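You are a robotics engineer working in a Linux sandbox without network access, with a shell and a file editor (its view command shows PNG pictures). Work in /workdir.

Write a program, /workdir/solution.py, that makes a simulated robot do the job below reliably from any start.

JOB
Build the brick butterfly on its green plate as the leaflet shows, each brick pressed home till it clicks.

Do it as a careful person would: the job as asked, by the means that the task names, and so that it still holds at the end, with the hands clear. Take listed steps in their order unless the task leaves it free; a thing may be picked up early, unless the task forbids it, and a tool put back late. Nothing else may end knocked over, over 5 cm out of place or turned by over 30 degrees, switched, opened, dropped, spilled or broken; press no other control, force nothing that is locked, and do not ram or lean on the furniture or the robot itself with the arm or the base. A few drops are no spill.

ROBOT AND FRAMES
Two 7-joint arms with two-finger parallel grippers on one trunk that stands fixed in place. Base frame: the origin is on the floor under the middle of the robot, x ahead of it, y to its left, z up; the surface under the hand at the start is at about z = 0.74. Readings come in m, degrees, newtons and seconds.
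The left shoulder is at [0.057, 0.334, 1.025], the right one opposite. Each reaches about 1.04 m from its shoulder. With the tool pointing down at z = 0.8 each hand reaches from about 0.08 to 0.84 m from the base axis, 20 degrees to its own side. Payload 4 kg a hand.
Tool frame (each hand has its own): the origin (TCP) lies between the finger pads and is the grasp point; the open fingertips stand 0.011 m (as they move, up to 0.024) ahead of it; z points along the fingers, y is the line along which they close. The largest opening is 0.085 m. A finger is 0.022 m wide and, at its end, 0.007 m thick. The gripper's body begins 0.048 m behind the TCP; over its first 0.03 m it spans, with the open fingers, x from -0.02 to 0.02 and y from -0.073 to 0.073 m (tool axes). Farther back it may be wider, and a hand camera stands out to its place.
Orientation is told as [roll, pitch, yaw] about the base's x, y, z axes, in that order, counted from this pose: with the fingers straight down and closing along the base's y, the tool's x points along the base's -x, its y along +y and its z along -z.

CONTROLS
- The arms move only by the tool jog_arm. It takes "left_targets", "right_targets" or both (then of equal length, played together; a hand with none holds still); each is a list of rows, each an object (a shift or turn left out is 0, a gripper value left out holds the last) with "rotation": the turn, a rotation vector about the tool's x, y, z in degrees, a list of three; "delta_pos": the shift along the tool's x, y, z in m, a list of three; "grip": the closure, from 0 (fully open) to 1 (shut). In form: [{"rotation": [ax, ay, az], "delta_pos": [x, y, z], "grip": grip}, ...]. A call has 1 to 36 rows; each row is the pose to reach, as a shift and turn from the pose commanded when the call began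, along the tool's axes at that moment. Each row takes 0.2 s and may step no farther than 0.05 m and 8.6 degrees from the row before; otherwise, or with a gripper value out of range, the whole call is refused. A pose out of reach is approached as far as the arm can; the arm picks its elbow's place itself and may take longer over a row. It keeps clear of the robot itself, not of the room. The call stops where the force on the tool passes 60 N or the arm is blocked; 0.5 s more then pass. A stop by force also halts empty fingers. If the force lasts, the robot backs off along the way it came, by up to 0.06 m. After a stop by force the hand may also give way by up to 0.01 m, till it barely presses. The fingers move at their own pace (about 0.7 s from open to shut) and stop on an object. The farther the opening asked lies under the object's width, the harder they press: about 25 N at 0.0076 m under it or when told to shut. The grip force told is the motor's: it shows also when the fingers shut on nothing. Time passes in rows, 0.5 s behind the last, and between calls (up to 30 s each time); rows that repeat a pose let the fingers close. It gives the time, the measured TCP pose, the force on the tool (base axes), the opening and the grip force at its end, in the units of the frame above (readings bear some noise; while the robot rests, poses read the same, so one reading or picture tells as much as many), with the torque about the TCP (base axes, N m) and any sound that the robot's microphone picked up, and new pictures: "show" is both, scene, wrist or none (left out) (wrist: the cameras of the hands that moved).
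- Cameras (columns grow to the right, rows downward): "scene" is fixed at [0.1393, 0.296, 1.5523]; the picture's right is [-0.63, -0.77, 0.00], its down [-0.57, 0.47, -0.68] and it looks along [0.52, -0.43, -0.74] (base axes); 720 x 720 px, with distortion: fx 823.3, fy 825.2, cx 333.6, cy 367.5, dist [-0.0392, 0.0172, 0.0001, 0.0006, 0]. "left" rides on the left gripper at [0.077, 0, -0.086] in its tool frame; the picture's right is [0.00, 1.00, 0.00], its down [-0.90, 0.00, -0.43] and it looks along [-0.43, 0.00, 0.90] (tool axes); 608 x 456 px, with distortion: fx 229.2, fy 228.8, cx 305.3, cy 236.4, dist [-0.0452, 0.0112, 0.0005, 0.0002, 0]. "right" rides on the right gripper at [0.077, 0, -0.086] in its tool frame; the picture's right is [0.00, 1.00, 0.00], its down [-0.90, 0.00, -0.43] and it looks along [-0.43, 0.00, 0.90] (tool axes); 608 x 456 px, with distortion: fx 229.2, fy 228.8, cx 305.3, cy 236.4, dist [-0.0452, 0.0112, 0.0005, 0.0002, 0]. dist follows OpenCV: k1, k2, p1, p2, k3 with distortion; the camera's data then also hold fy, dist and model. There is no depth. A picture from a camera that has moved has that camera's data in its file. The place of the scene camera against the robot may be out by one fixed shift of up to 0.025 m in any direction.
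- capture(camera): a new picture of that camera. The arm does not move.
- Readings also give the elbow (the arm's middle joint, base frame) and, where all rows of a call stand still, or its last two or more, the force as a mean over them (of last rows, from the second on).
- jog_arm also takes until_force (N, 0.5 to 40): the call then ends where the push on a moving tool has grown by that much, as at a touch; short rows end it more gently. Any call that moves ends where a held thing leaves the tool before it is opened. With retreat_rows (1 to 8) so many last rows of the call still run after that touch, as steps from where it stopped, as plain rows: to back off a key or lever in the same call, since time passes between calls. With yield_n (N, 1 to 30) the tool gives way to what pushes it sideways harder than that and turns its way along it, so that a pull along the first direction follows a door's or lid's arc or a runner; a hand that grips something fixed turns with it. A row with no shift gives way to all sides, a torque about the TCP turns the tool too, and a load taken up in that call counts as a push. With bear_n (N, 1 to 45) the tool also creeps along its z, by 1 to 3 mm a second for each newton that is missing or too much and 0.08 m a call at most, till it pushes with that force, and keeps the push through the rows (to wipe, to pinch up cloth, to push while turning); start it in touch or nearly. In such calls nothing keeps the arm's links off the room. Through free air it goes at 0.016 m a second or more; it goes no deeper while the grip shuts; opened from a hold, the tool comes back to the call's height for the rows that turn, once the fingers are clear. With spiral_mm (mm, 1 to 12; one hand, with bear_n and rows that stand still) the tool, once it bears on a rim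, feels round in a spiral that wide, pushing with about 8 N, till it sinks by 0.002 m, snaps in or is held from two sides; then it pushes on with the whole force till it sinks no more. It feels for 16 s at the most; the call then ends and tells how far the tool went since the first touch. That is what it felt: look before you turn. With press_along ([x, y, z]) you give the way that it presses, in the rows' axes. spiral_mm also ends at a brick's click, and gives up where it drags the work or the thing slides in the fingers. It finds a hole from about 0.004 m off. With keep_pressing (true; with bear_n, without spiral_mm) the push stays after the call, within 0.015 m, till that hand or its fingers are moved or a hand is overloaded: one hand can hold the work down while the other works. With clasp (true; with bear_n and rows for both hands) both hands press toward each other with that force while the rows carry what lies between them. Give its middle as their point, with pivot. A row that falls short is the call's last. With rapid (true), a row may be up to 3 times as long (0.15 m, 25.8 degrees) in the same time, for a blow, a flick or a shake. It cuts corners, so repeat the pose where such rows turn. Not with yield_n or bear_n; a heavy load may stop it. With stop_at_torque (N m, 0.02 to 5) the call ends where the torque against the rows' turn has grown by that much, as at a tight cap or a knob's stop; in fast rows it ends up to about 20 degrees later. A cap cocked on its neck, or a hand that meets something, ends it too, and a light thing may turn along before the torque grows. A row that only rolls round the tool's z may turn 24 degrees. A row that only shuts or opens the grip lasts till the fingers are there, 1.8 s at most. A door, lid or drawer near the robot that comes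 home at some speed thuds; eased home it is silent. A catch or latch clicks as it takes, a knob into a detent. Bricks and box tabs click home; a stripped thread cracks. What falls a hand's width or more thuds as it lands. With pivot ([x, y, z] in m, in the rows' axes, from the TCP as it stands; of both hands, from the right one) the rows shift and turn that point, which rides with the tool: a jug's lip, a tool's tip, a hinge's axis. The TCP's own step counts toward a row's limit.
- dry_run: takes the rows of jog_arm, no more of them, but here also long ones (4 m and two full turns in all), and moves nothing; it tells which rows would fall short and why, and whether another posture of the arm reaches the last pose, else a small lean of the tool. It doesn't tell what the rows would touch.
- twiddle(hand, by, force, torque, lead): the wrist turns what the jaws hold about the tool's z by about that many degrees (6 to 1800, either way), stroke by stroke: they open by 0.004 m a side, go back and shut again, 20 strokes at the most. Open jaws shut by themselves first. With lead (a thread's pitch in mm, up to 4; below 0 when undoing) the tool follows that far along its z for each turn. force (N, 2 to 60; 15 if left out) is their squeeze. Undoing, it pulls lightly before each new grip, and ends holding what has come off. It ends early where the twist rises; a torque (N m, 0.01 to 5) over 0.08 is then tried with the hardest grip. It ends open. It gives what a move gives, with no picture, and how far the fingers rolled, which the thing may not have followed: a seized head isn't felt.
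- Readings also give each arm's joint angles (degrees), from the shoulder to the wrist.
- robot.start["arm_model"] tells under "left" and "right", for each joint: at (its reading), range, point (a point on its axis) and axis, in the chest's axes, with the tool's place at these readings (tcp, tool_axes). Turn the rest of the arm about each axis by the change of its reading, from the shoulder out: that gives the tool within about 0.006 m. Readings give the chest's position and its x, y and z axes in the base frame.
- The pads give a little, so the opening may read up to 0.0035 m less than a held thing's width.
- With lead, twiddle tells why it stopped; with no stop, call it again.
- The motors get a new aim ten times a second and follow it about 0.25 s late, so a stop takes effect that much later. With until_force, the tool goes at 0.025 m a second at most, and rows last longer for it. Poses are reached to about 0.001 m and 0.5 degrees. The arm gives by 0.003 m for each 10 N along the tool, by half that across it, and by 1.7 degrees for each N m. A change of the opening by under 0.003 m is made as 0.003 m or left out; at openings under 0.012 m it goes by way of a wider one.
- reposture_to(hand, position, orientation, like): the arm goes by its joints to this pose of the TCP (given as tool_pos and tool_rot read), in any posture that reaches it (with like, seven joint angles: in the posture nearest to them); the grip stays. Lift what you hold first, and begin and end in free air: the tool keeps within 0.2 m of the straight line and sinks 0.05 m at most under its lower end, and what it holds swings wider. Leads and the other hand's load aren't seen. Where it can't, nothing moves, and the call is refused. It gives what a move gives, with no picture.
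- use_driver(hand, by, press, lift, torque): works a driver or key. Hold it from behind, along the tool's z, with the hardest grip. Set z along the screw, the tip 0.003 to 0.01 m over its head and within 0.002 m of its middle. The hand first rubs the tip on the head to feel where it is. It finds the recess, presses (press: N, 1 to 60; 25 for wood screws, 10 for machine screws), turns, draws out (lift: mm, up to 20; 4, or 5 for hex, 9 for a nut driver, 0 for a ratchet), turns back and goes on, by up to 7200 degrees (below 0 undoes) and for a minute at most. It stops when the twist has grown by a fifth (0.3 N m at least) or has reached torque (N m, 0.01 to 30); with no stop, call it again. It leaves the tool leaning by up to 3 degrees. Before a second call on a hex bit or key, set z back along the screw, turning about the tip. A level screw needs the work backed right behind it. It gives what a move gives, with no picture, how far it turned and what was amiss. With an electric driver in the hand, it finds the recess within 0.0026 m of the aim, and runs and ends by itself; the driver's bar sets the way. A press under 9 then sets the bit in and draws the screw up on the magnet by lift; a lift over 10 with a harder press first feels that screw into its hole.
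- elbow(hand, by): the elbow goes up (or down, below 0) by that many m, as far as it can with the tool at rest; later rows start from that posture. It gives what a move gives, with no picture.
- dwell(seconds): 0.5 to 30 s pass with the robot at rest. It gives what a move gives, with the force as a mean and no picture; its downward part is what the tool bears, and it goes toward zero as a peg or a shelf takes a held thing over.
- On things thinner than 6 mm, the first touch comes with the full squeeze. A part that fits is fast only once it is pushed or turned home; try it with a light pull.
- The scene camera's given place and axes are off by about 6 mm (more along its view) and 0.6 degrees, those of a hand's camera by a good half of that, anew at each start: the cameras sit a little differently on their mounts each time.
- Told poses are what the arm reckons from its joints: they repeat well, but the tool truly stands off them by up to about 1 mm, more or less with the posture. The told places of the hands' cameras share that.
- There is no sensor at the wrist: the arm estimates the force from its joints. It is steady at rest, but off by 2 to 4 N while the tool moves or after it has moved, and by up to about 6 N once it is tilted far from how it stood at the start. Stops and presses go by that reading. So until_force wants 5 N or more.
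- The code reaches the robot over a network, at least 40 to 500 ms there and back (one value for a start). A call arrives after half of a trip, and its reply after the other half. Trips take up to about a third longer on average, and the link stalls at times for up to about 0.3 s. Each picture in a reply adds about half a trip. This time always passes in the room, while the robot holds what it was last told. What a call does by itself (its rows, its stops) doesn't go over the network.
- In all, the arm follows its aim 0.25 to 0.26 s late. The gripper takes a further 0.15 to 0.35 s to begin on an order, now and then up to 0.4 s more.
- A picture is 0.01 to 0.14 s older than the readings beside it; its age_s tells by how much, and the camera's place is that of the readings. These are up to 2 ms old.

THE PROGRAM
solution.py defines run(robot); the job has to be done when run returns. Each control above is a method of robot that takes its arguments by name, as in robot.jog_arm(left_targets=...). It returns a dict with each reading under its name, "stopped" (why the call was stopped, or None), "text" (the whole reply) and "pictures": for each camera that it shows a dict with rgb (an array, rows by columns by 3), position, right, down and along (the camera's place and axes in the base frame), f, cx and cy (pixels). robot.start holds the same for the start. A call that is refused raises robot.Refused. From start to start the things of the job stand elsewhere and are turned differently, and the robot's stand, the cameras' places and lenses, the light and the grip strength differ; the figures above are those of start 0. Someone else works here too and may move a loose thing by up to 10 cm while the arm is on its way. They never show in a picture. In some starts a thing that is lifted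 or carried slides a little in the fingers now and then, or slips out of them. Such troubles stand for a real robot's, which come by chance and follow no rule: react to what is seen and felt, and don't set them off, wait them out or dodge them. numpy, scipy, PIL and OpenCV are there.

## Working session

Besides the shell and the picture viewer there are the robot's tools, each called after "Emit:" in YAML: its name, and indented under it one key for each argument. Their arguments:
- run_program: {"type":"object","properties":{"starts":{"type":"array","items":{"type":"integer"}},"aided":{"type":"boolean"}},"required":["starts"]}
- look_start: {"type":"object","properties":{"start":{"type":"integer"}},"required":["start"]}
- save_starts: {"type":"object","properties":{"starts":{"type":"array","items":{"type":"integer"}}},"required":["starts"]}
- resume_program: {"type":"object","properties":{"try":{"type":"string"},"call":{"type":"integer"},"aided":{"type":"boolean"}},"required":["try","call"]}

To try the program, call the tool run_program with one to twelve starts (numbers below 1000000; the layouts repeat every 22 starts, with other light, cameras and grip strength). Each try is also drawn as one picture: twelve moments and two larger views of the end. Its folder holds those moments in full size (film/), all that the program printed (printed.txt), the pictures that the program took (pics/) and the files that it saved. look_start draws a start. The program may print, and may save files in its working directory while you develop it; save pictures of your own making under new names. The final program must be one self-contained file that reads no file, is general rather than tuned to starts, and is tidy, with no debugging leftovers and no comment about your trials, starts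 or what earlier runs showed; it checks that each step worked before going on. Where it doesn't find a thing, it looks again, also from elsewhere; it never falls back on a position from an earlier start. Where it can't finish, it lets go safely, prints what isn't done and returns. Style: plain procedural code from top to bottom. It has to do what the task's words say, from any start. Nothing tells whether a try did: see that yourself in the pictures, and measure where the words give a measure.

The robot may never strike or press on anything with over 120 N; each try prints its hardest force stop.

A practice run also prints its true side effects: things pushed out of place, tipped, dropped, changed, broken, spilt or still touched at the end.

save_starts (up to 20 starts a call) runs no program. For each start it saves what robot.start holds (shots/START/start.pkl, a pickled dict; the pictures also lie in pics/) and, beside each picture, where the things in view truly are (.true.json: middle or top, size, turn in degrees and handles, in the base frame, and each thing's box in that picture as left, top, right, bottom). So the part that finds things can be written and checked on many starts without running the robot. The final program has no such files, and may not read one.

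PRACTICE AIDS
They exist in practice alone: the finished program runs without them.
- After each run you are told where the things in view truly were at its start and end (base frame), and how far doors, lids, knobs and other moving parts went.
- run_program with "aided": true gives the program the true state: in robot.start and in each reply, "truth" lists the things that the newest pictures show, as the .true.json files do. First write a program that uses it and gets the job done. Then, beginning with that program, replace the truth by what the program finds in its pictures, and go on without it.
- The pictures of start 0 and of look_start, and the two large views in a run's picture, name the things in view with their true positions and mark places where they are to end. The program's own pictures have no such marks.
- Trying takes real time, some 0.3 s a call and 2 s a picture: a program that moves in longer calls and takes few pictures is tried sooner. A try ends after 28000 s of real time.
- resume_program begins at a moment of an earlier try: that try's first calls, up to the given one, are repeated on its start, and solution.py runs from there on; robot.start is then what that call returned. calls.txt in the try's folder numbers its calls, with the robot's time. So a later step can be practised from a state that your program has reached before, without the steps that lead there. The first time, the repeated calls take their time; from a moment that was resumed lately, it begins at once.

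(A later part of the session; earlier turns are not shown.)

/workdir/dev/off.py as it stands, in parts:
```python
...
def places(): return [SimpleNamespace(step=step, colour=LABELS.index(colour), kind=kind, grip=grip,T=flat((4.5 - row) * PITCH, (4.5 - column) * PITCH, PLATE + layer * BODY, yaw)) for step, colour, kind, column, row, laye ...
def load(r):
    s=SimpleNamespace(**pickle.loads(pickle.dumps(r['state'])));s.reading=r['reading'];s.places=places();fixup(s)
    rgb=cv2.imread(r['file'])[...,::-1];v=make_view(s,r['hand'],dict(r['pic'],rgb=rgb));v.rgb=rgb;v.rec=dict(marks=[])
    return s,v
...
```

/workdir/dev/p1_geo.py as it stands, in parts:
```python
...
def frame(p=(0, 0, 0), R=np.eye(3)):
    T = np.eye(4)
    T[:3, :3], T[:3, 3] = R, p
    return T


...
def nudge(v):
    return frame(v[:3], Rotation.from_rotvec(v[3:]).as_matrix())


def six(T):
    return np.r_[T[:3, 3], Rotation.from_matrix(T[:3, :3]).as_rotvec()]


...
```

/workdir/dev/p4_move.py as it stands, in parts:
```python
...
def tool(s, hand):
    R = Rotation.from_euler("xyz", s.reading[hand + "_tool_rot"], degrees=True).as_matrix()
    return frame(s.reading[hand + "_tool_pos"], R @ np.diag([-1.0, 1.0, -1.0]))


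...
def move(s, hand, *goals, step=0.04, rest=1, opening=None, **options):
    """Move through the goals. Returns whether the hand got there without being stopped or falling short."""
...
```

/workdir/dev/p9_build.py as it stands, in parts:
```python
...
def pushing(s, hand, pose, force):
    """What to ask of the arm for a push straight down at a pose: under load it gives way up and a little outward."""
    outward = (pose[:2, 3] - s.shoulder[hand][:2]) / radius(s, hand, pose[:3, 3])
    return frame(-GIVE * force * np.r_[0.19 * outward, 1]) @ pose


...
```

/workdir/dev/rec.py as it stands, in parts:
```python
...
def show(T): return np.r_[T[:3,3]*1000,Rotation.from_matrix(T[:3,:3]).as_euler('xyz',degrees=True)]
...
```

View /workdir/v/a.png

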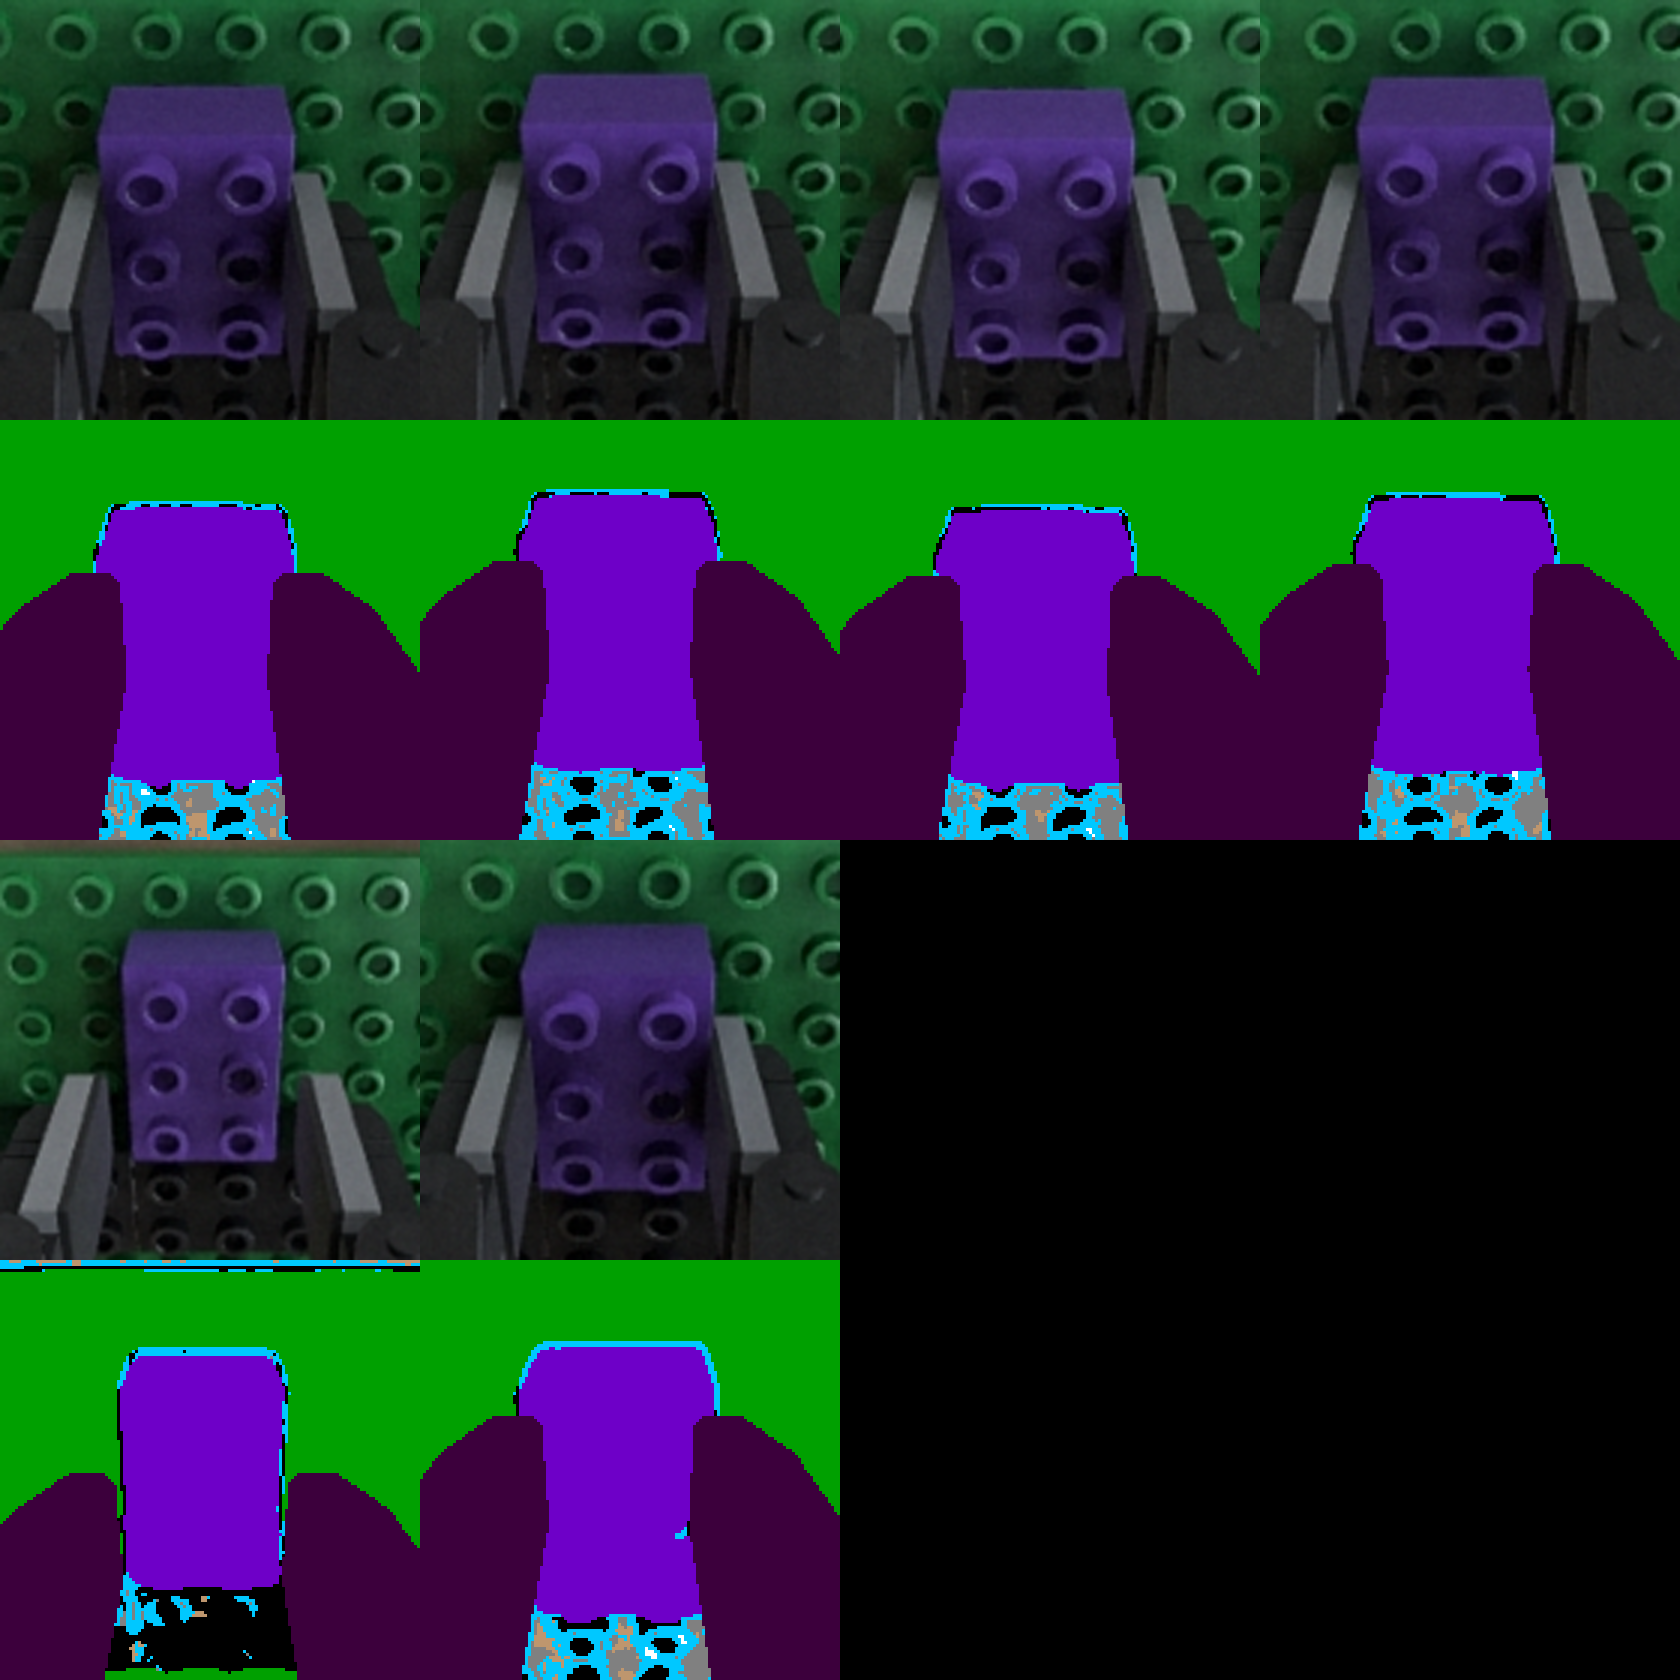

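```bash
cd /workdir/dev && cat > q1.py <<'E'
import glob,re,sys,collections
pat=sys.argv[1];kind=sys.argv[2]
for f in sorted(glob.glob(f'/workdir/runs/{pat}_start*/out.txt')):
    st=[];o=[];n=0
    for l in open(f):
        m=re.search(r'===== (\d+) \w+ (\w+)',l)
        if m: n,k=int(m[1]),m[2];first=True
        m=re.search(r'stage (\d+) h (\S+) F \[\s*(\S+)\s+(\S+)\s+(\S+?)\s*\].* (-?\d+)$',l)
        if m: st.append((int(m[1]),float(m[2]),float(m[5]),int(m[6])))
        if 'PRESS' in l or 'ON TOP' in l:
            if k==kind and st:
                ok=st[-1][3]>=0
                o.append(('#%d '%n if first else '')+('T' if 'ON TOP' in l else '')+('%d'%st[-1][0] if ok else 'x%.1f'%st[-1][1]));first=False
            st=[]
    print(f.split('/')[3].replace('_start',' '),' '.join(o))
E
python q1.py '02[45679]' 2x3; grep stage ../runs/029_start97/out.txt | head -5 | cut -c1-100
```

```text
024 31 #0 x-0.4 T24 #1 18 #2 24 #3 24 #6 18 #7 24
024 33 #0 18 #1 24 #2 24 #3 18 #6 24 #7 24
024 35 #0 18 #1 18 #2 18 #3 18 #6 x4.0 T24 #7 24
024 37 #0 18 #1 18 #2 18 #3 18 #6 24 #7 18
024 38 #0 18 #1 24 #2 30 #3 18 #6 18 #7 18
024 40 #0 18 #1 18 #2 18 #3 24 #6 24 #7 18
024 44 #0 36 #1 36 #2 24 #3 x5.0 18 #6 24 #7 18
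024 47 #0 36 #1 18 #2 18 #3 18 #6 24 #7 24
024 50 #0 18 #1 18 #2 x4.2 x4.0 18 #3 18 #6 36 #7 18
024 53 #0 18 #1 18 #2 18 #3 18 #6 18 #7 24
024 55 #0 x3.7 18 #1 18 #2 24 #3 18 #6 24 #7 24
024 57 #0 18 #1 18 #2 18 #3 18 #6 x4.0 24 #7 24
025 67 #0 18 #1 24 #2 18 #3 18 #6 24 #7 18
025 68 #0 18 #1 18 #2 24 #3 18 #6 30 #7 24
025 70 #0 18 #1 18 #2 18 #3 18 #6 18 #7 18
025 71 #0 18 #1 18 #2 18 #3 x0.4 #6 x0.5 #7 24
025 73 #0 18 #1 18 #2 18 #3 18 #6 18 #7 18
025 74 #0 30 #1 18 #2 18 #3 24 #6 18 #7 24
025 76 #0 x3.6 18 #1 18 #2 24 #3 18 #6 18 #7 18
025 78 #0 18 #1 18 #2 18 #3 24 #6 18 #7 24
025 80 #0 18 #1 18 #2 x-3.2 T18 #3 x-0.3 T18 #6 18 #7 24
025 85 #0 18 #1 18 #2 18 #3 24 #6 18 #7 24
025 86 #0 18 #1 24 #2 18 #3 18 #6 24 #7 30
025 87 #0 24 #1 18 #2 30 #3 18 #6 24 #7 18
026 10 #0 30 #1 18 #2 18 #3 24 #6 18 #7 18
026 19 
026 21 #0 18 #1 18 #2 18 #3 18 #6 24 #7 18
027 19 #0 18 #1 18 #2 18 #3 18 #6 18 #7 30
027 20 
027 21 #0 18 #1 18 #2 18 #3 18 #6 30 #7 18
027 8 
029 21 #0 30 #1 18 #2 18 #3 18 #6 24 #7 30
029 88 #0 18 #1 30 #2 18 #3 18 #6 24 #7 30
029 89 #0 24 #1 24 #2 18 #3 36 #6 24 #7 18
029 90 #0 18 #1 18 #2 18 #3 18 #6 18 #7 24
029 91 #0 36 T30 #1 18 #2 18 #3 18 #6 x3.1 x-0.7 T24 #7 24
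029 92 #0 30 #1 18 #2 18 #3 18 #6 30 #7 24
029 93 #0 24 #1 18 #2 18 #3 18 #6 24 #7 24
029 94 #0 18 #1 24 #2 24 #3 x3.9 18 #6 24 #7 18
029 95 #0 18 #1 18 #2 24 #3 18 #6 18 #7 18
029 96 #0 18 #1 18 #2 18 #3 24 #6 18 #7 24
029 97 #0 18 #1 18 #2 x3.2 x3.1 x3.2 Tx3.8
029 98 #0 24 #1 18 #2 36 #3 18 #6 18 #7 24
[71 t160]     stage 2 h 3.7 F [ 0.4 -1.   8.2] xy [-0.04  0.16] r 0.66 -1
[72 t162]     stage 18 h 0.5 F [-1.7 -1.1 17. ] xy [-0.04  0.26] r 0.66 0
[112 t261]     stage 2 h 3.4 F [-1.4 -0.2  8.9] xy [0.23 0.3 ] r 0.61 -1
[113 t264]     stage 18 h 0.2 F [-1.3 -1.1 18.2] xy [-0.07  0.2 ] r 0.61 0
[134 t302]     stage 2 h 3.2 F [0.8 0.8 7.3] xy [-0.3   0.34] r 0.65 -1
```

```bash
cd /workdir/dev && cat > q2.py <<'E'
import glob,re,sys,collections
for f in sorted(glob.glob('/workdir/runs/02[45679]_start*/out.txt')):
    st=[];held=''
    for l in open(f):
        m=re.search(r'===== (\d+) \w+ (\w+)',l)
        if m: n,k=int(m[1]),m[2]
        m=re.search(r'held free \[(.*?)\] \[(.*?)\]',l)
        if m: held=' '.join('%.1f'%float(x) for x in (m[1].split()[2],m[2].split()[1]))
        m=re.search(r'stage (\d+) h (\S+) F \[\s*(\S+)\s+(\S+)\s+(\S+?)\s*\].* (-?\d+)$',l)
        if m: st.append((int(m[1]),float(m[2]),float(m[5]),int(m[6])))
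        if 'PRESS' in l or 'ON TOP' in l:
            if k=='2x3' and st and (st[-1][0]>=30 or st[-1][3]<0 or 'TOP' in l):
                m=re.search(r'off \[(.*?)\]',l)
                print(f.split('/')[3].replace('_start',' '),'#%d'%n,'TOP' if 'TOP' in l else 'z,tilt %s off %s'%(held,' '.join(m[1].split())),'|',' '.join('%.0f:%.1f%s'%(F,h,'*'*(c>=0)) for _,h,F,c in st))
            st=[]
E
python q2.py
```

```text
024 31 #0 z,tilt 0.1 -1.0 off 0. -0.8 | 10:4.2 22:3.7 23:1.9 24:-0.2 29:-0.4
024 31 #0 TOP | 7:3.2 18:1.7 22:0.0*
024 35 #6 z,tilt 1.5 0.1 off -0.02 -0.21 | 8:4.4 20:4.4 25:4.0
024 35 #6 TOP | 8:3.4 20:3.1 21:0.3*
024 38 #2 z,tilt 0.7 -0.5 off 0.76 0.53 | 6:3.6 13:0.8 19:0.4 22:0.0*
024 44 #0 z,tilt -0.6 0.8 off 0.16 -0.38 | 8:3.2 16:0.4 19:0.3 26:0.3 30:0.1*
024 44 #1 z,tilt 0.4 0.0 off -0.72 0.23 | 9:3.4 20:0.4 23:0.4 29:0.3 34:-0.1*
024 44 #3 z,tilt 0.5 0.6 off 0.4 -0.71 | 8:4.9 20:5.0 26:5.0
024 47 #0 z,tilt -0.1 -1.0 off -0.7 -0.19 | 5:3.1 15:0.4 20:0.4 23:0.3 28:0.1*
024 50 #2 z,tilt 0.9 -0.0 off 0.22 -0.12 | 8:4.5 21:4.3 25:4.2
024 50 #2 z,tilt 0.7 -0.2 off 0.3 -0.4 | 7:4.4 20:4.4 24:4.0
024 50 #6 z,tilt 0.8 0.0 off 0.17 0.04 | 6:3.5 18:3.0 20:0.2 23:0.1 28:-0.2*
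024 55 #0 z,tilt 1.2 -0.3 off -0.02 -0.32 | 7:3.9 20:3.8 25:3.7
024 57 #6 z,tilt 0.9 -0.1 off 0.67 -0.25 | 4:4.1 16:4.0 19:4.0
025 68 #6 z,tilt 0.6 0.1 off 0.16 -0.22 | 5:3.1 15:0.2 19:0.2 24:0.2*
025 71 #3 z,tilt 0.6 0.7 off -0.19 -0.44 | 7:3.5 17:0.5 22:0.4 27:0.4 33:0.4
025 71 #6 z,tilt -0.2 0.0 off -0.08 0.04 | 8:3.7 19:2.9 22:0.6 26:0.6 31:0.5
025 74 #0 z,tilt -0.1 -0.4 off -0.06 0.35 | 8:3.6 17:0.6 22:0.6 25:-0.1*
025 76 #0 z,tilt 0.2 0.4 off 0.41 0.1 | 7:4.0 20:3.7 26:3.6
025 80 #2 z,tilt 0.4 -0.6 off 0.01 0.67 | 8:4.6 20:3.8 22:0.6 25:0.1 27:-3.2
025 80 #2 TOP | 3:1.7 17:0.1*
025 80 #3 z,tilt 0.6 0.5 off -0.27 -0.33 | 8:4.4 21:4.1 23:1.5 26:-0.1 30:-0.3
025 80 #3 TOP | 7:3.5 16:0.3*
025 86 #7 z,tilt 0.1 -0.1 off 0.37 0.27 | 7:3.7 14:0.6 18:0.5 22:-0.2*
025 87 #2 z,tilt 0.6 0.1 off 0.72 -0.7 | 7:3.6 16:0.4 21:0.4 25:0.2*
026 10 #0 z,tilt -0.1 -0.1 off 0.42 -0.05 | 4:3.6 14:0.5 19:0.4 24:0.0*
027 19 #7 z,tilt 0.1 0.2 off 0.09 0.21 | 6:3.9 14:0.8 18:0.8 23:0.0*
027 21 #6 z,tilt 0.1 0.0 off 0.22 0.35 | 8:3.3 14:0.6 19:0.5 24:0.5*
029 21 #0 z,tilt -0.7 -0.0 off -0.31 -0.21 | 9:3.8 17:0.8 23:0.8 28:0.7*
029 21 #7 z,tilt 0.5 -0.1 off 0.09 0.2 | 9:3.6 19:0.6 24:0.5 30:0.4*
029 88 #1 z,tilt -0.7 0.8 off -0.44 0.23 | 8:3.3 20:0.6 26:0.6 29:0.2*
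029 88 #7 z,tilt 0.2 0.0 off 0.57 -0.88 | 6:3.5 17:3.1 19:0.3 22:0.2*
029 89 #3 z,tilt 0.2 -0.3 off -0.03 -0.27 | 8:3.6 15:0.5 21:0.5 26:0.4 30:0.2*
029 91 #0 z,tilt 0.7 -0.5 off 0.02 0.16 | 8:3.5 20:2.9 24:2.3 24:-0.6 22:-4.5*
029 91 #0 TOP | 3:0.2 15:0.1 19:0.0 24:-0.3*
029 91 #6 z,tilt 0.4 0.0 off 0.02 -0.39 | 7:4.1 18:3.8 22:3.1
029 91 #6 z,tilt 0.9 0.1 off -0.16 -0.42 | 5:3.2 17:3.1 21:2.5 21:-0.1 25:-0.7
029 91 #6 TOP | 6:3.2 16:2.7 17:-0.4*
029 92 #0 z,tilt -0.9 0.9 off 0.67 -0.21 | 6:3.6 15:0.5 22:0.5 25:0.4*
029 92 #6 z,tilt -0.7 0.1 off 0.55 -0.26 | 4:3.8 14:0.6 19:0.5 24:0.5*
029 94 #3 z,tilt 0.4 -0.5 off 0.36 -0.41 | 8:4.3 22:4.0 28:3.9
029 97 #2 z,tilt 1.5 0.2 off 0.16 0.2 | 7:3.2 20:3.2 25:3.2
029 97 #2 z,tilt 1.5 0.3 off 0.44 0.09 | 7:3.1 20:3.1 25:3.1
029 97 #2 z,tilt 1.3 0.4 off -0.14 -0.34 | 7:3.2 20:3.2 26:3.2
029 97 #2 TOP | 8:4.1 21:3.9 26:3.9 32:3.8 35:3.8
029 98 #2 z,tilt 0.6 -0.3 off -0.27 -0.38 | 8:3.9 16:0.8 22:0.7 27:0.7 30:0.3*
```

```bash
cd /workdir/dev && python - <<'E'
import json,glob
f=glob.glob('/workdir/shots/21/pics/*scene*.true.json')[0];t=json.load(open(f)); t=t['things'] if isinstance(t,dict) else t
print(t[1])
E
sed -n '130,138p' ../runs/029_start97/calls.txt; cat > b_x.py <<'E'
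def tr(s,tag):
    r=s.robot.capture(camera='right');t=r['truth'];t=t['things'] if isinstance(t,dict) else t
    P=next(k for k in t if 'plate' in k['name'])
    print(tag,'tool',show(tool(s,'right'))[:3],'F',s.reading['right_ft_force'],'clicks',s.clicks)
    for k in t:
        if norm(np.subtract(k['centre'],P['centre'])[:2])<.08: print('    ',{a:b for a,b in k.items() if a not in('box','size','handles')})
def body(s):
    s.aim['right']=tool(s,'right')
    tr(s,'loaded')
    place=s.places[2];hand='right'
    here=tool(s,hand)
    for f in (30,38,45,52):
        move(s,hand,pushing(s,hand,here,f+3),step=.002,rest=2)
        print(f,show(tool(s,hand)),s.reading['right_ft_force'],s.reading['right_ft_torque'],s.clicks)
    tr(s,'after')
E
cd .. && python dev/build.py resume 029_start97 136 b_x.py
```

```text
{'name': 'black two-by-three brick', 'centre': [0.564, 0.289, 0.752], 'size': [0.048, 0.032, 0.023], 'yaw': 134.0, 'tilt': 0, 'foot_top_z': [0.74, 0.763], 'box': [90, 415, 124, 448]}
130 297.2 s jog_arm
131 297.4 s capture
132 299.8 s jog_arm
133 301.4 s jog_arm
134 302.9 s jog_arm
135 305.2 s jog_arm
136 306.8 s jog_arm
137 309.1 s jog_arm
138 310.4 s jog_arm
1816 lines
```

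Emit:
resume_program:
  try: "029_start97"
  call: 136
  aided: true

```text
start 97: the program ran to its end; ended at 321 s after 6 calls; force stops 2, the hardest at 62 N; side effects: flutter is still touched; flutter is still touched; picture: runs/030_start97/film.png
truly, at the start (base frame, m): green base plate middle [0.747, -0.193, 0.745], turned 94.0 degrees; black two-by-three brick middle [0.78, 0.254, 0.752], turned 23.0 degrees; black two-by-three brick middle [0.6, -0.432, 0.752], turned -16.0 degrees; purple two-by-three brick middle [0.56, -0.191, 0.752], turned -179.0 degrees; purple two-by-three brick middle [0.843, 0.146, 0.752], turned 148.0 degrees; orange two-by-two brick middle [0.814, -0.366, 0.752], turned -50.0 degrees; orange two-by-two brick middle [0.73, -0.604, 0.752], turned -114.0 degrees; purple two-by-three brick middle [0.598, -0.5, 0.752], turned 19.0 degrees; purple two-by-three brick middle [0.714, 0.171, 0.752], turned -107.0 degrees; orange two-by-two sloped brick middle [0.584, -0.25, 0.752], turned 65.0 degrees; orange two-by-two sloped brick middle [0.742, 0.088, 0.752], turned 164.0 degrees; pink two-by-two brick middle [0.724, -0.378, 0.752], turned -117.0 degrees; pink two-by-two brick middle [0.587, 0.177, 0.752], turned 172.0 degrees; black two-by-two sloped brick middle [0.698, -0.436, 0.752], turned 170.0 degrees; yellow two-by-two brick middle [0.574, -0.574, 0.752], turned 82.0 degrees; black two-by-two brick middle [0.583, 0.096, 0.752], turned 85.0 degrees
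truly, at the end (base frame, m): green base plate middle [0.689, -0.252, 0.745], turned 95.0 degrees; black two-by-three brick middle [0.665, -0.254, 0.758], turned 5.0 degrees; black two-by-three brick middle [0.713, -0.25, 0.758], turned 5.0 degrees; purple two-by-three brick middle [0.702, -0.211, 0.759], turned -85.0 degrees; purple two-by-three brick middle [0.843, 0.146, 0.752], turned 148.0 degrees; orange two-by-two brick middle [0.814, -0.366, 0.752], turned -50.0 degrees; orange two-by-two brick middle [0.73, -0.604, 0.752], turned -114.0 degrees; purple two-by-three brick middle [0.598, -0.5, 0.752], turned 19.0 degrees; purple two-by-three brick middle [0.714, 0.171, 0.752], turned -107.0 degrees; orange two-by-two sloped brick middle [0.552, -0.318, 0.752], turned 2.0 degrees; orange two-by-two sloped brick middle [0.742, 0.088, 0.752], turned 164.0 degrees; pink two-by-two brick middle [0.724, -0.378, 0.752], turned -117.0 degrees; pink two-by-two brick middle [0.587, 0.177, 0.752], turned 172.0 degrees; black two-by-two sloped brick middle [0.698, -0.436, 0.752], turned 170.0 degrees; yellow two-by-two brick middle [0.574, -0.574, 0.752], turned 82.0 degrees; black two-by-two brick middle [0.583, 0.096, 0.752], turned 85.0 degrees
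loaded tool [ 699.8 -209.1  781.5] F [-1.9, -0.4, 25.4] clicks 2
     {'name': 'green base plate', 'centre': [0.687, -0.252, 0.745], 'yaw': 95.0, 'tilt': 0, 'foot_top_z': [0.74, 0.751]}
     {'name': 'black two-by-three brick', 'centre': [0.663, -0.254, 0.758], 'yaw': 5.0, 'tilt': 0, 'foot_top_z': [0.746, 0.77]}
     {'name': 'black two-by-three brick', 'centre': [0.711, -0.25, 0.758], 'yaw': 5.0, 'tilt': 0, 'foot_top_z': [0.746, 0.77]}
     {'name': 'purple two-by-three brick', 'centre': [0.7, -0.21, 0.762], 'yaw': -85.0, 'tilt': 1, 'foot_top_z': [0.75, 0.774]}
30 [ 699.7 -209.1  778.7  178.6    0.    94.8] [-5.5, -2.1, 48.8] [-0.01, 0.43, -0.05] 2
38 [ 700.9 -209.2  775.5  178.7    0.1   94.8] [1.1, -0.3, 1.8] [0.11, 0.18, -0.05] 2
45 [ 700.8 -209.3  774.4  178.2    0.1   94.7] [0.3, -1.1, 30.2] [0.05, 0.34, -0.04] 2
52 [ 700.8 -210.3  774.   179.3    0.4   94.6] [0.0, 0.0, 4.0] [0.07, 0.36, -0.03] 2
after tool [ 700.8 -210.3  774. ] F [0.0, 0.0, 4.0] clicks 2
     {'name': 'green base plate', 'centre': [0.689, -0.252, 0.745], 'yaw': 95.0, 'tilt': 0, 'foot_top_z': [0.74, 0.751]}
     {'name': 'black two-by-three brick', 'centre': [0.665, -0.254, 0.758], 'yaw': 5.0, 'tilt': 0, 'foot_top_z': [0.746, 0.77]}
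     {'name': 'black two-by-three brick', 'centre': [0.713, -0.25, 0.758], 'yaw': 5.0, 'tilt': 0, 'foot_top_z': [0.746, 0.77]}
     {'name': 'purple two-by-three brick', 'centre': [0.702, -0.211, 0.759], 'yaw': -85.0, 'tilt': 1, 'foot_top_z': [0.747, 0.771]}
```

```bash
cd /workdir/dev && cat > b_x.py <<'E'
def tr(s,tag):
    r=s.robot.capture(camera='right');t=r['truth'];t=t['things'] if isinstance(t,dict) else t
    P=next(k for k in t if 'plate' in k['name'])
    print(tag,*[(k['name'][:6],k['centre'],k['yaw'],k['tilt'],k['foot_top_z']) for k in t if norm(np.subtract(k['centre'],P['centre'])[:2])<.08 and 'black' not in k['name']])
def go(s,tag,base,d,f):
    hand='right';piv=frame((0,0,.0315))
    move(s,hand,pushing(s,hand,base@piv@nudge(np.r_[np.array(d[:3])/1000,np.radians(d[3:])])@inv(piv),f+5),step=.002,rest=2,until_force=40)
    o=six(inv(base)@tool(s,hand))
    print(tag,d,f,'moved',(o[:3]*1000).round(1),np.degrees(o[3:]).round(1),'F',s.reading['right_ft_force'],'M',s.reading['right_ft_torque'],s.clicks)
    return s.clicks>2
def body(s):
    base=tool(s,'right');tr(s,'start')
    for d,f in [((0,0,0,0,0,0),22),((0,0,0,0,1.5,0),22),((0,0,0,0,-1.5,0),22),((0,0,0,1.5,0,0),22),((0,0,0,-1.5,0,0),22),((0,0,0,0,0,1.5),22),((0,0,0,0,0,-1.5),22),((1.5,0,0,0,0,0),22),((-1.5,0,0,0,0,0),22),((0,1.5,0,0,0,0),22),((0,-1.5,0,0,0,0),22),((0,0,0,0,0,0),30),((0,0,0,0,0,0),36)]:
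        if go(s,'',base,d,f): break
    tr(s,'after')
E
cd .. && python dev/build.py resume 029_start97 137 b_x.py
```

```text
1816 lines
```

Emit:
resume_program:
  try: "029_start97"
  call: 137
  aided: true

```text
start 97: the program ran to its end; ended at 330 s after 15 calls; force stops 0; side effects: flutter is still touched; picture: runs/031_start97/film.png
truly, at the start (base frame, m): green base plate middle [0.747, -0.193, 0.745], turned 94.0 degrees; black two-by-three brick middle [0.78, 0.254, 0.752], turned 23.0 degrees; black two-by-three brick middle [0.6, -0.432, 0.752], turned -16.0 degrees; purple two-by-three brick middle [0.56, -0.191, 0.752], turned -179.0 degrees; purple two-by-three brick middle [0.843, 0.146, 0.752], turned 148.0 degrees; orange two-by-two brick middle [0.814, -0.366, 0.752], turned -50.0 degrees; orange two-by-two brick middle [0.73, -0.604, 0.752], turned -114.0 degrees; purple two-by-three brick middle [0.598, -0.5, 0.752], turned 19.0 degrees; purple two-by-three brick middle [0.714, 0.171, 0.752], turned -107.0 degrees; orange two-by-two sloped brick middle [0.584, -0.25, 0.752], turned 65.0 degrees; orange two-by-two sloped brick middle [0.742, 0.088, 0.752], turned 164.0 degrees; pink two-by-two brick middle [0.724, -0.378, 0.752], turned -117.0 degrees; pink two-by-two brick middle [0.587, 0.177, 0.752], turned 172.0 degrees; black two-by-two sloped brick middle [0.698, -0.436, 0.752], turned 170.0 degrees; yellow two-by-two brick middle [0.574, -0.574, 0.752], turned 82.0 degrees; black two-by-two brick middle [0.583, 0.096, 0.752], turned 85.0 degrees
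truly, at the end (base frame, m): green base plate middle [0.688, -0.252, 0.745], turned 95.0 degrees; black two-by-three brick middle [0.664, -0.254, 0.758], turned 4.0 degrees; black two-by-three brick middle [0.712, -0.25, 0.758], turned 5.0 degrees; purple two-by-three brick middle [0.701, -0.209, 0.762], turned -85.0 degrees; purple two-by-three brick middle [0.843, 0.146, 0.752], turned 148.0 degrees; orange two-by-two brick middle [0.814, -0.366, 0.752], turned -50.0 degrees; orange two-by-two brick middle [0.73, -0.604, 0.752], turned -114.0 degrees; purple two-by-three brick middle [0.598, -0.5, 0.752], turned 19.0 degrees; purple two-by-three brick middle [0.714, 0.171, 0.752], turned -107.0 degrees; orange two-by-two sloped brick middle [0.552, -0.318, 0.752], turned 2.0 degrees; orange two-by-two sloped brick middle [0.742, 0.088, 0.752], turned 164.0 degrees; pink two-by-two brick middle [0.724, -0.378, 0.752], turned -117.0 degrees; pink two-by-two brick middle [0.587, 0.177, 0.752], turned 172.0 degrees; black two-by-two sloped brick middle [0.698, -0.436, 0.752], turned 170.0 degrees; yellow two-by-two brick middle [0.574, -0.574, 0.752], turned 82.0 degrees; black two-by-two brick middle [0.583, 0.096, 0.752], turned 85.0 degrees
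start ('green ', [0.687, -0.252, 0.745], 95.0, 0, [0.74, 0.751]) ('purple', [0.7, -0.21, 0.762], -85.0, 0, [0.75, 0.774])
 (0, 0, 0, 0, 0, 0) 22 moved [ 0.5 -0.7  0.1] [-0.5 -0.1 -0. ] F [-0.5, -0.4, 23.3] M [-0.11, 0.35, -0.03] 2
 (0, 0, 0, 0, 1.5, 0) 22 moved [ 0.  -0.5  0.3] [-0.5  1.   0.3] F [-0.8, 0.3, 22.9] M [-0.45, 0.28, -0.19] 2
 (0, 0, 0, 0, -1.5, 0) 22 moved [ 1.  -0.4 -0.1] [-0.4 -1.   0.3] F [-2.0, -0.9, 22.5] M [0.21, 0.17, -0.15] 2
 (0, 0, 0, 1.5, 0, 0) 22 moved [ 0.4 -0.1  0.1] [0.5 0.6 0.4] F [-2.8, -0.7, 22.3] M [0.43, 0.07, -0.05] 2
 (0, 0, 0, -1.5, 0, 0) 22 moved [ 0.4 -1.  -0. ] [-2.1  0.5  0.4] F [-1.8, -1.2, 22.6] M [0.35, 0.22, -0.11] 2
 (0, 0, 0, 0, 0, 1.5) 22 moved [ 0.  -0.3  0.4] [-0.7  0.8  1.5] F [-0.8, -2.1, 21.9] M [0.31, 0.3, -0.11] 2
 (0, 0, 0, 0, 0, -1.5) 22 moved [0.4 0.2 0.3] [-0.7  0.5 -1. ] F [0.3, -1.1, 20.0] M [0.38, 0.29, -0.15] 2
 (1.5, 0, 0, 0, 0, 0) 22 moved [0.4 0.2 0.4] [-0.5  0.5  0.2] F [-1.0, -3.2, 20.9] M [0.29, 0.31, -0.1] 2
 (-1.5, 0, 0, 0, 0, 0) 22 moved [0.4 0.1 0.3] [-0.5  0.8  0.1] F [-1.2, -0.7, 21.9] M [0.37, 0.32, -0.11] 2
 (0, 1.5, 0, 0, 0, 0) 22 moved [0.5 0.3 0.3] [-0.4  0.7  0.1] F [-3.4, -2.1, 21.6] M [0.34, 0.29, -0.08] 2
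 (0, -1.5, 0, 0, 0, 0) 22 moved [0.5 0.2 0.4] [-0.7  0.7  0.2] F [1.6, -1.5, 20.0] M [0.34, 0.19, -0.05] 2
 (0, 0, 0, 0, 0, 0) 30 moved [0.5 0.2 0.4] [-0.8  0.6  0.1] F [-1.1, -2.3, 27.0] M [0.31, 0.32, -0.03] 2
 (0, 0, 0, 0, 0, 0) 36 moved [0.5 0.2 0.4] [-0.8  0.6  0.1] F [-1.9, -1.9, 32.3] M [0.26, 0.37, -0.02] 2
after ('green ', [0.688, -0.252, 0.745], 95.0, 0, [0.74, 0.751]) ('purple', [0.701, -0.209, 0.762], -85.0, 1, [0.75, 0.774])
```

```bash
cd /workdir && ls dev && wc -l dev/p[0-9]_*.py dev/head.py
```

```text
b_data.py
b_left.py
b_lost.py
b_rig.py
b_x.py
build.py
c1.py
c2.py
clk.py
data.py
ed.py
ends.py
ex.py
geo.py
head.py
heldstat.py
leaf.py
leaf2.py
mv.py
off.py
p1_geo.py
p2_see.py
p3_fit.py
p4_move.py
p5_survey.py
p6_find.py
p7_stray.py
p8_handle.py
p9_build.py
pstat.py
q1.py
q2.py
rec.py
samp.py
sounds.py
sumry.py
t1.py
t2.py
t3.py
t4.py
t5.py
t6.py
t7.py
t8.py
tries.py
v1.py
v2.py
vis0.py
w1.py
w2.py
w3.py
w4.py
w5.py
w6.py
w7.py
x1.py
x2.py
   43 dev/p1_geo.py
   97 dev/p2_see.py
  161 dev/p3_fit.py
  189 dev/p4_move.py
   89 dev/p5_survey.py
  266 dev/p6_find.py
  200 dev/p7_stray.py
  323 dev/p8_handle.py
  296 dev/p9_build.py
   79 dev/head.py
 1743 total
```

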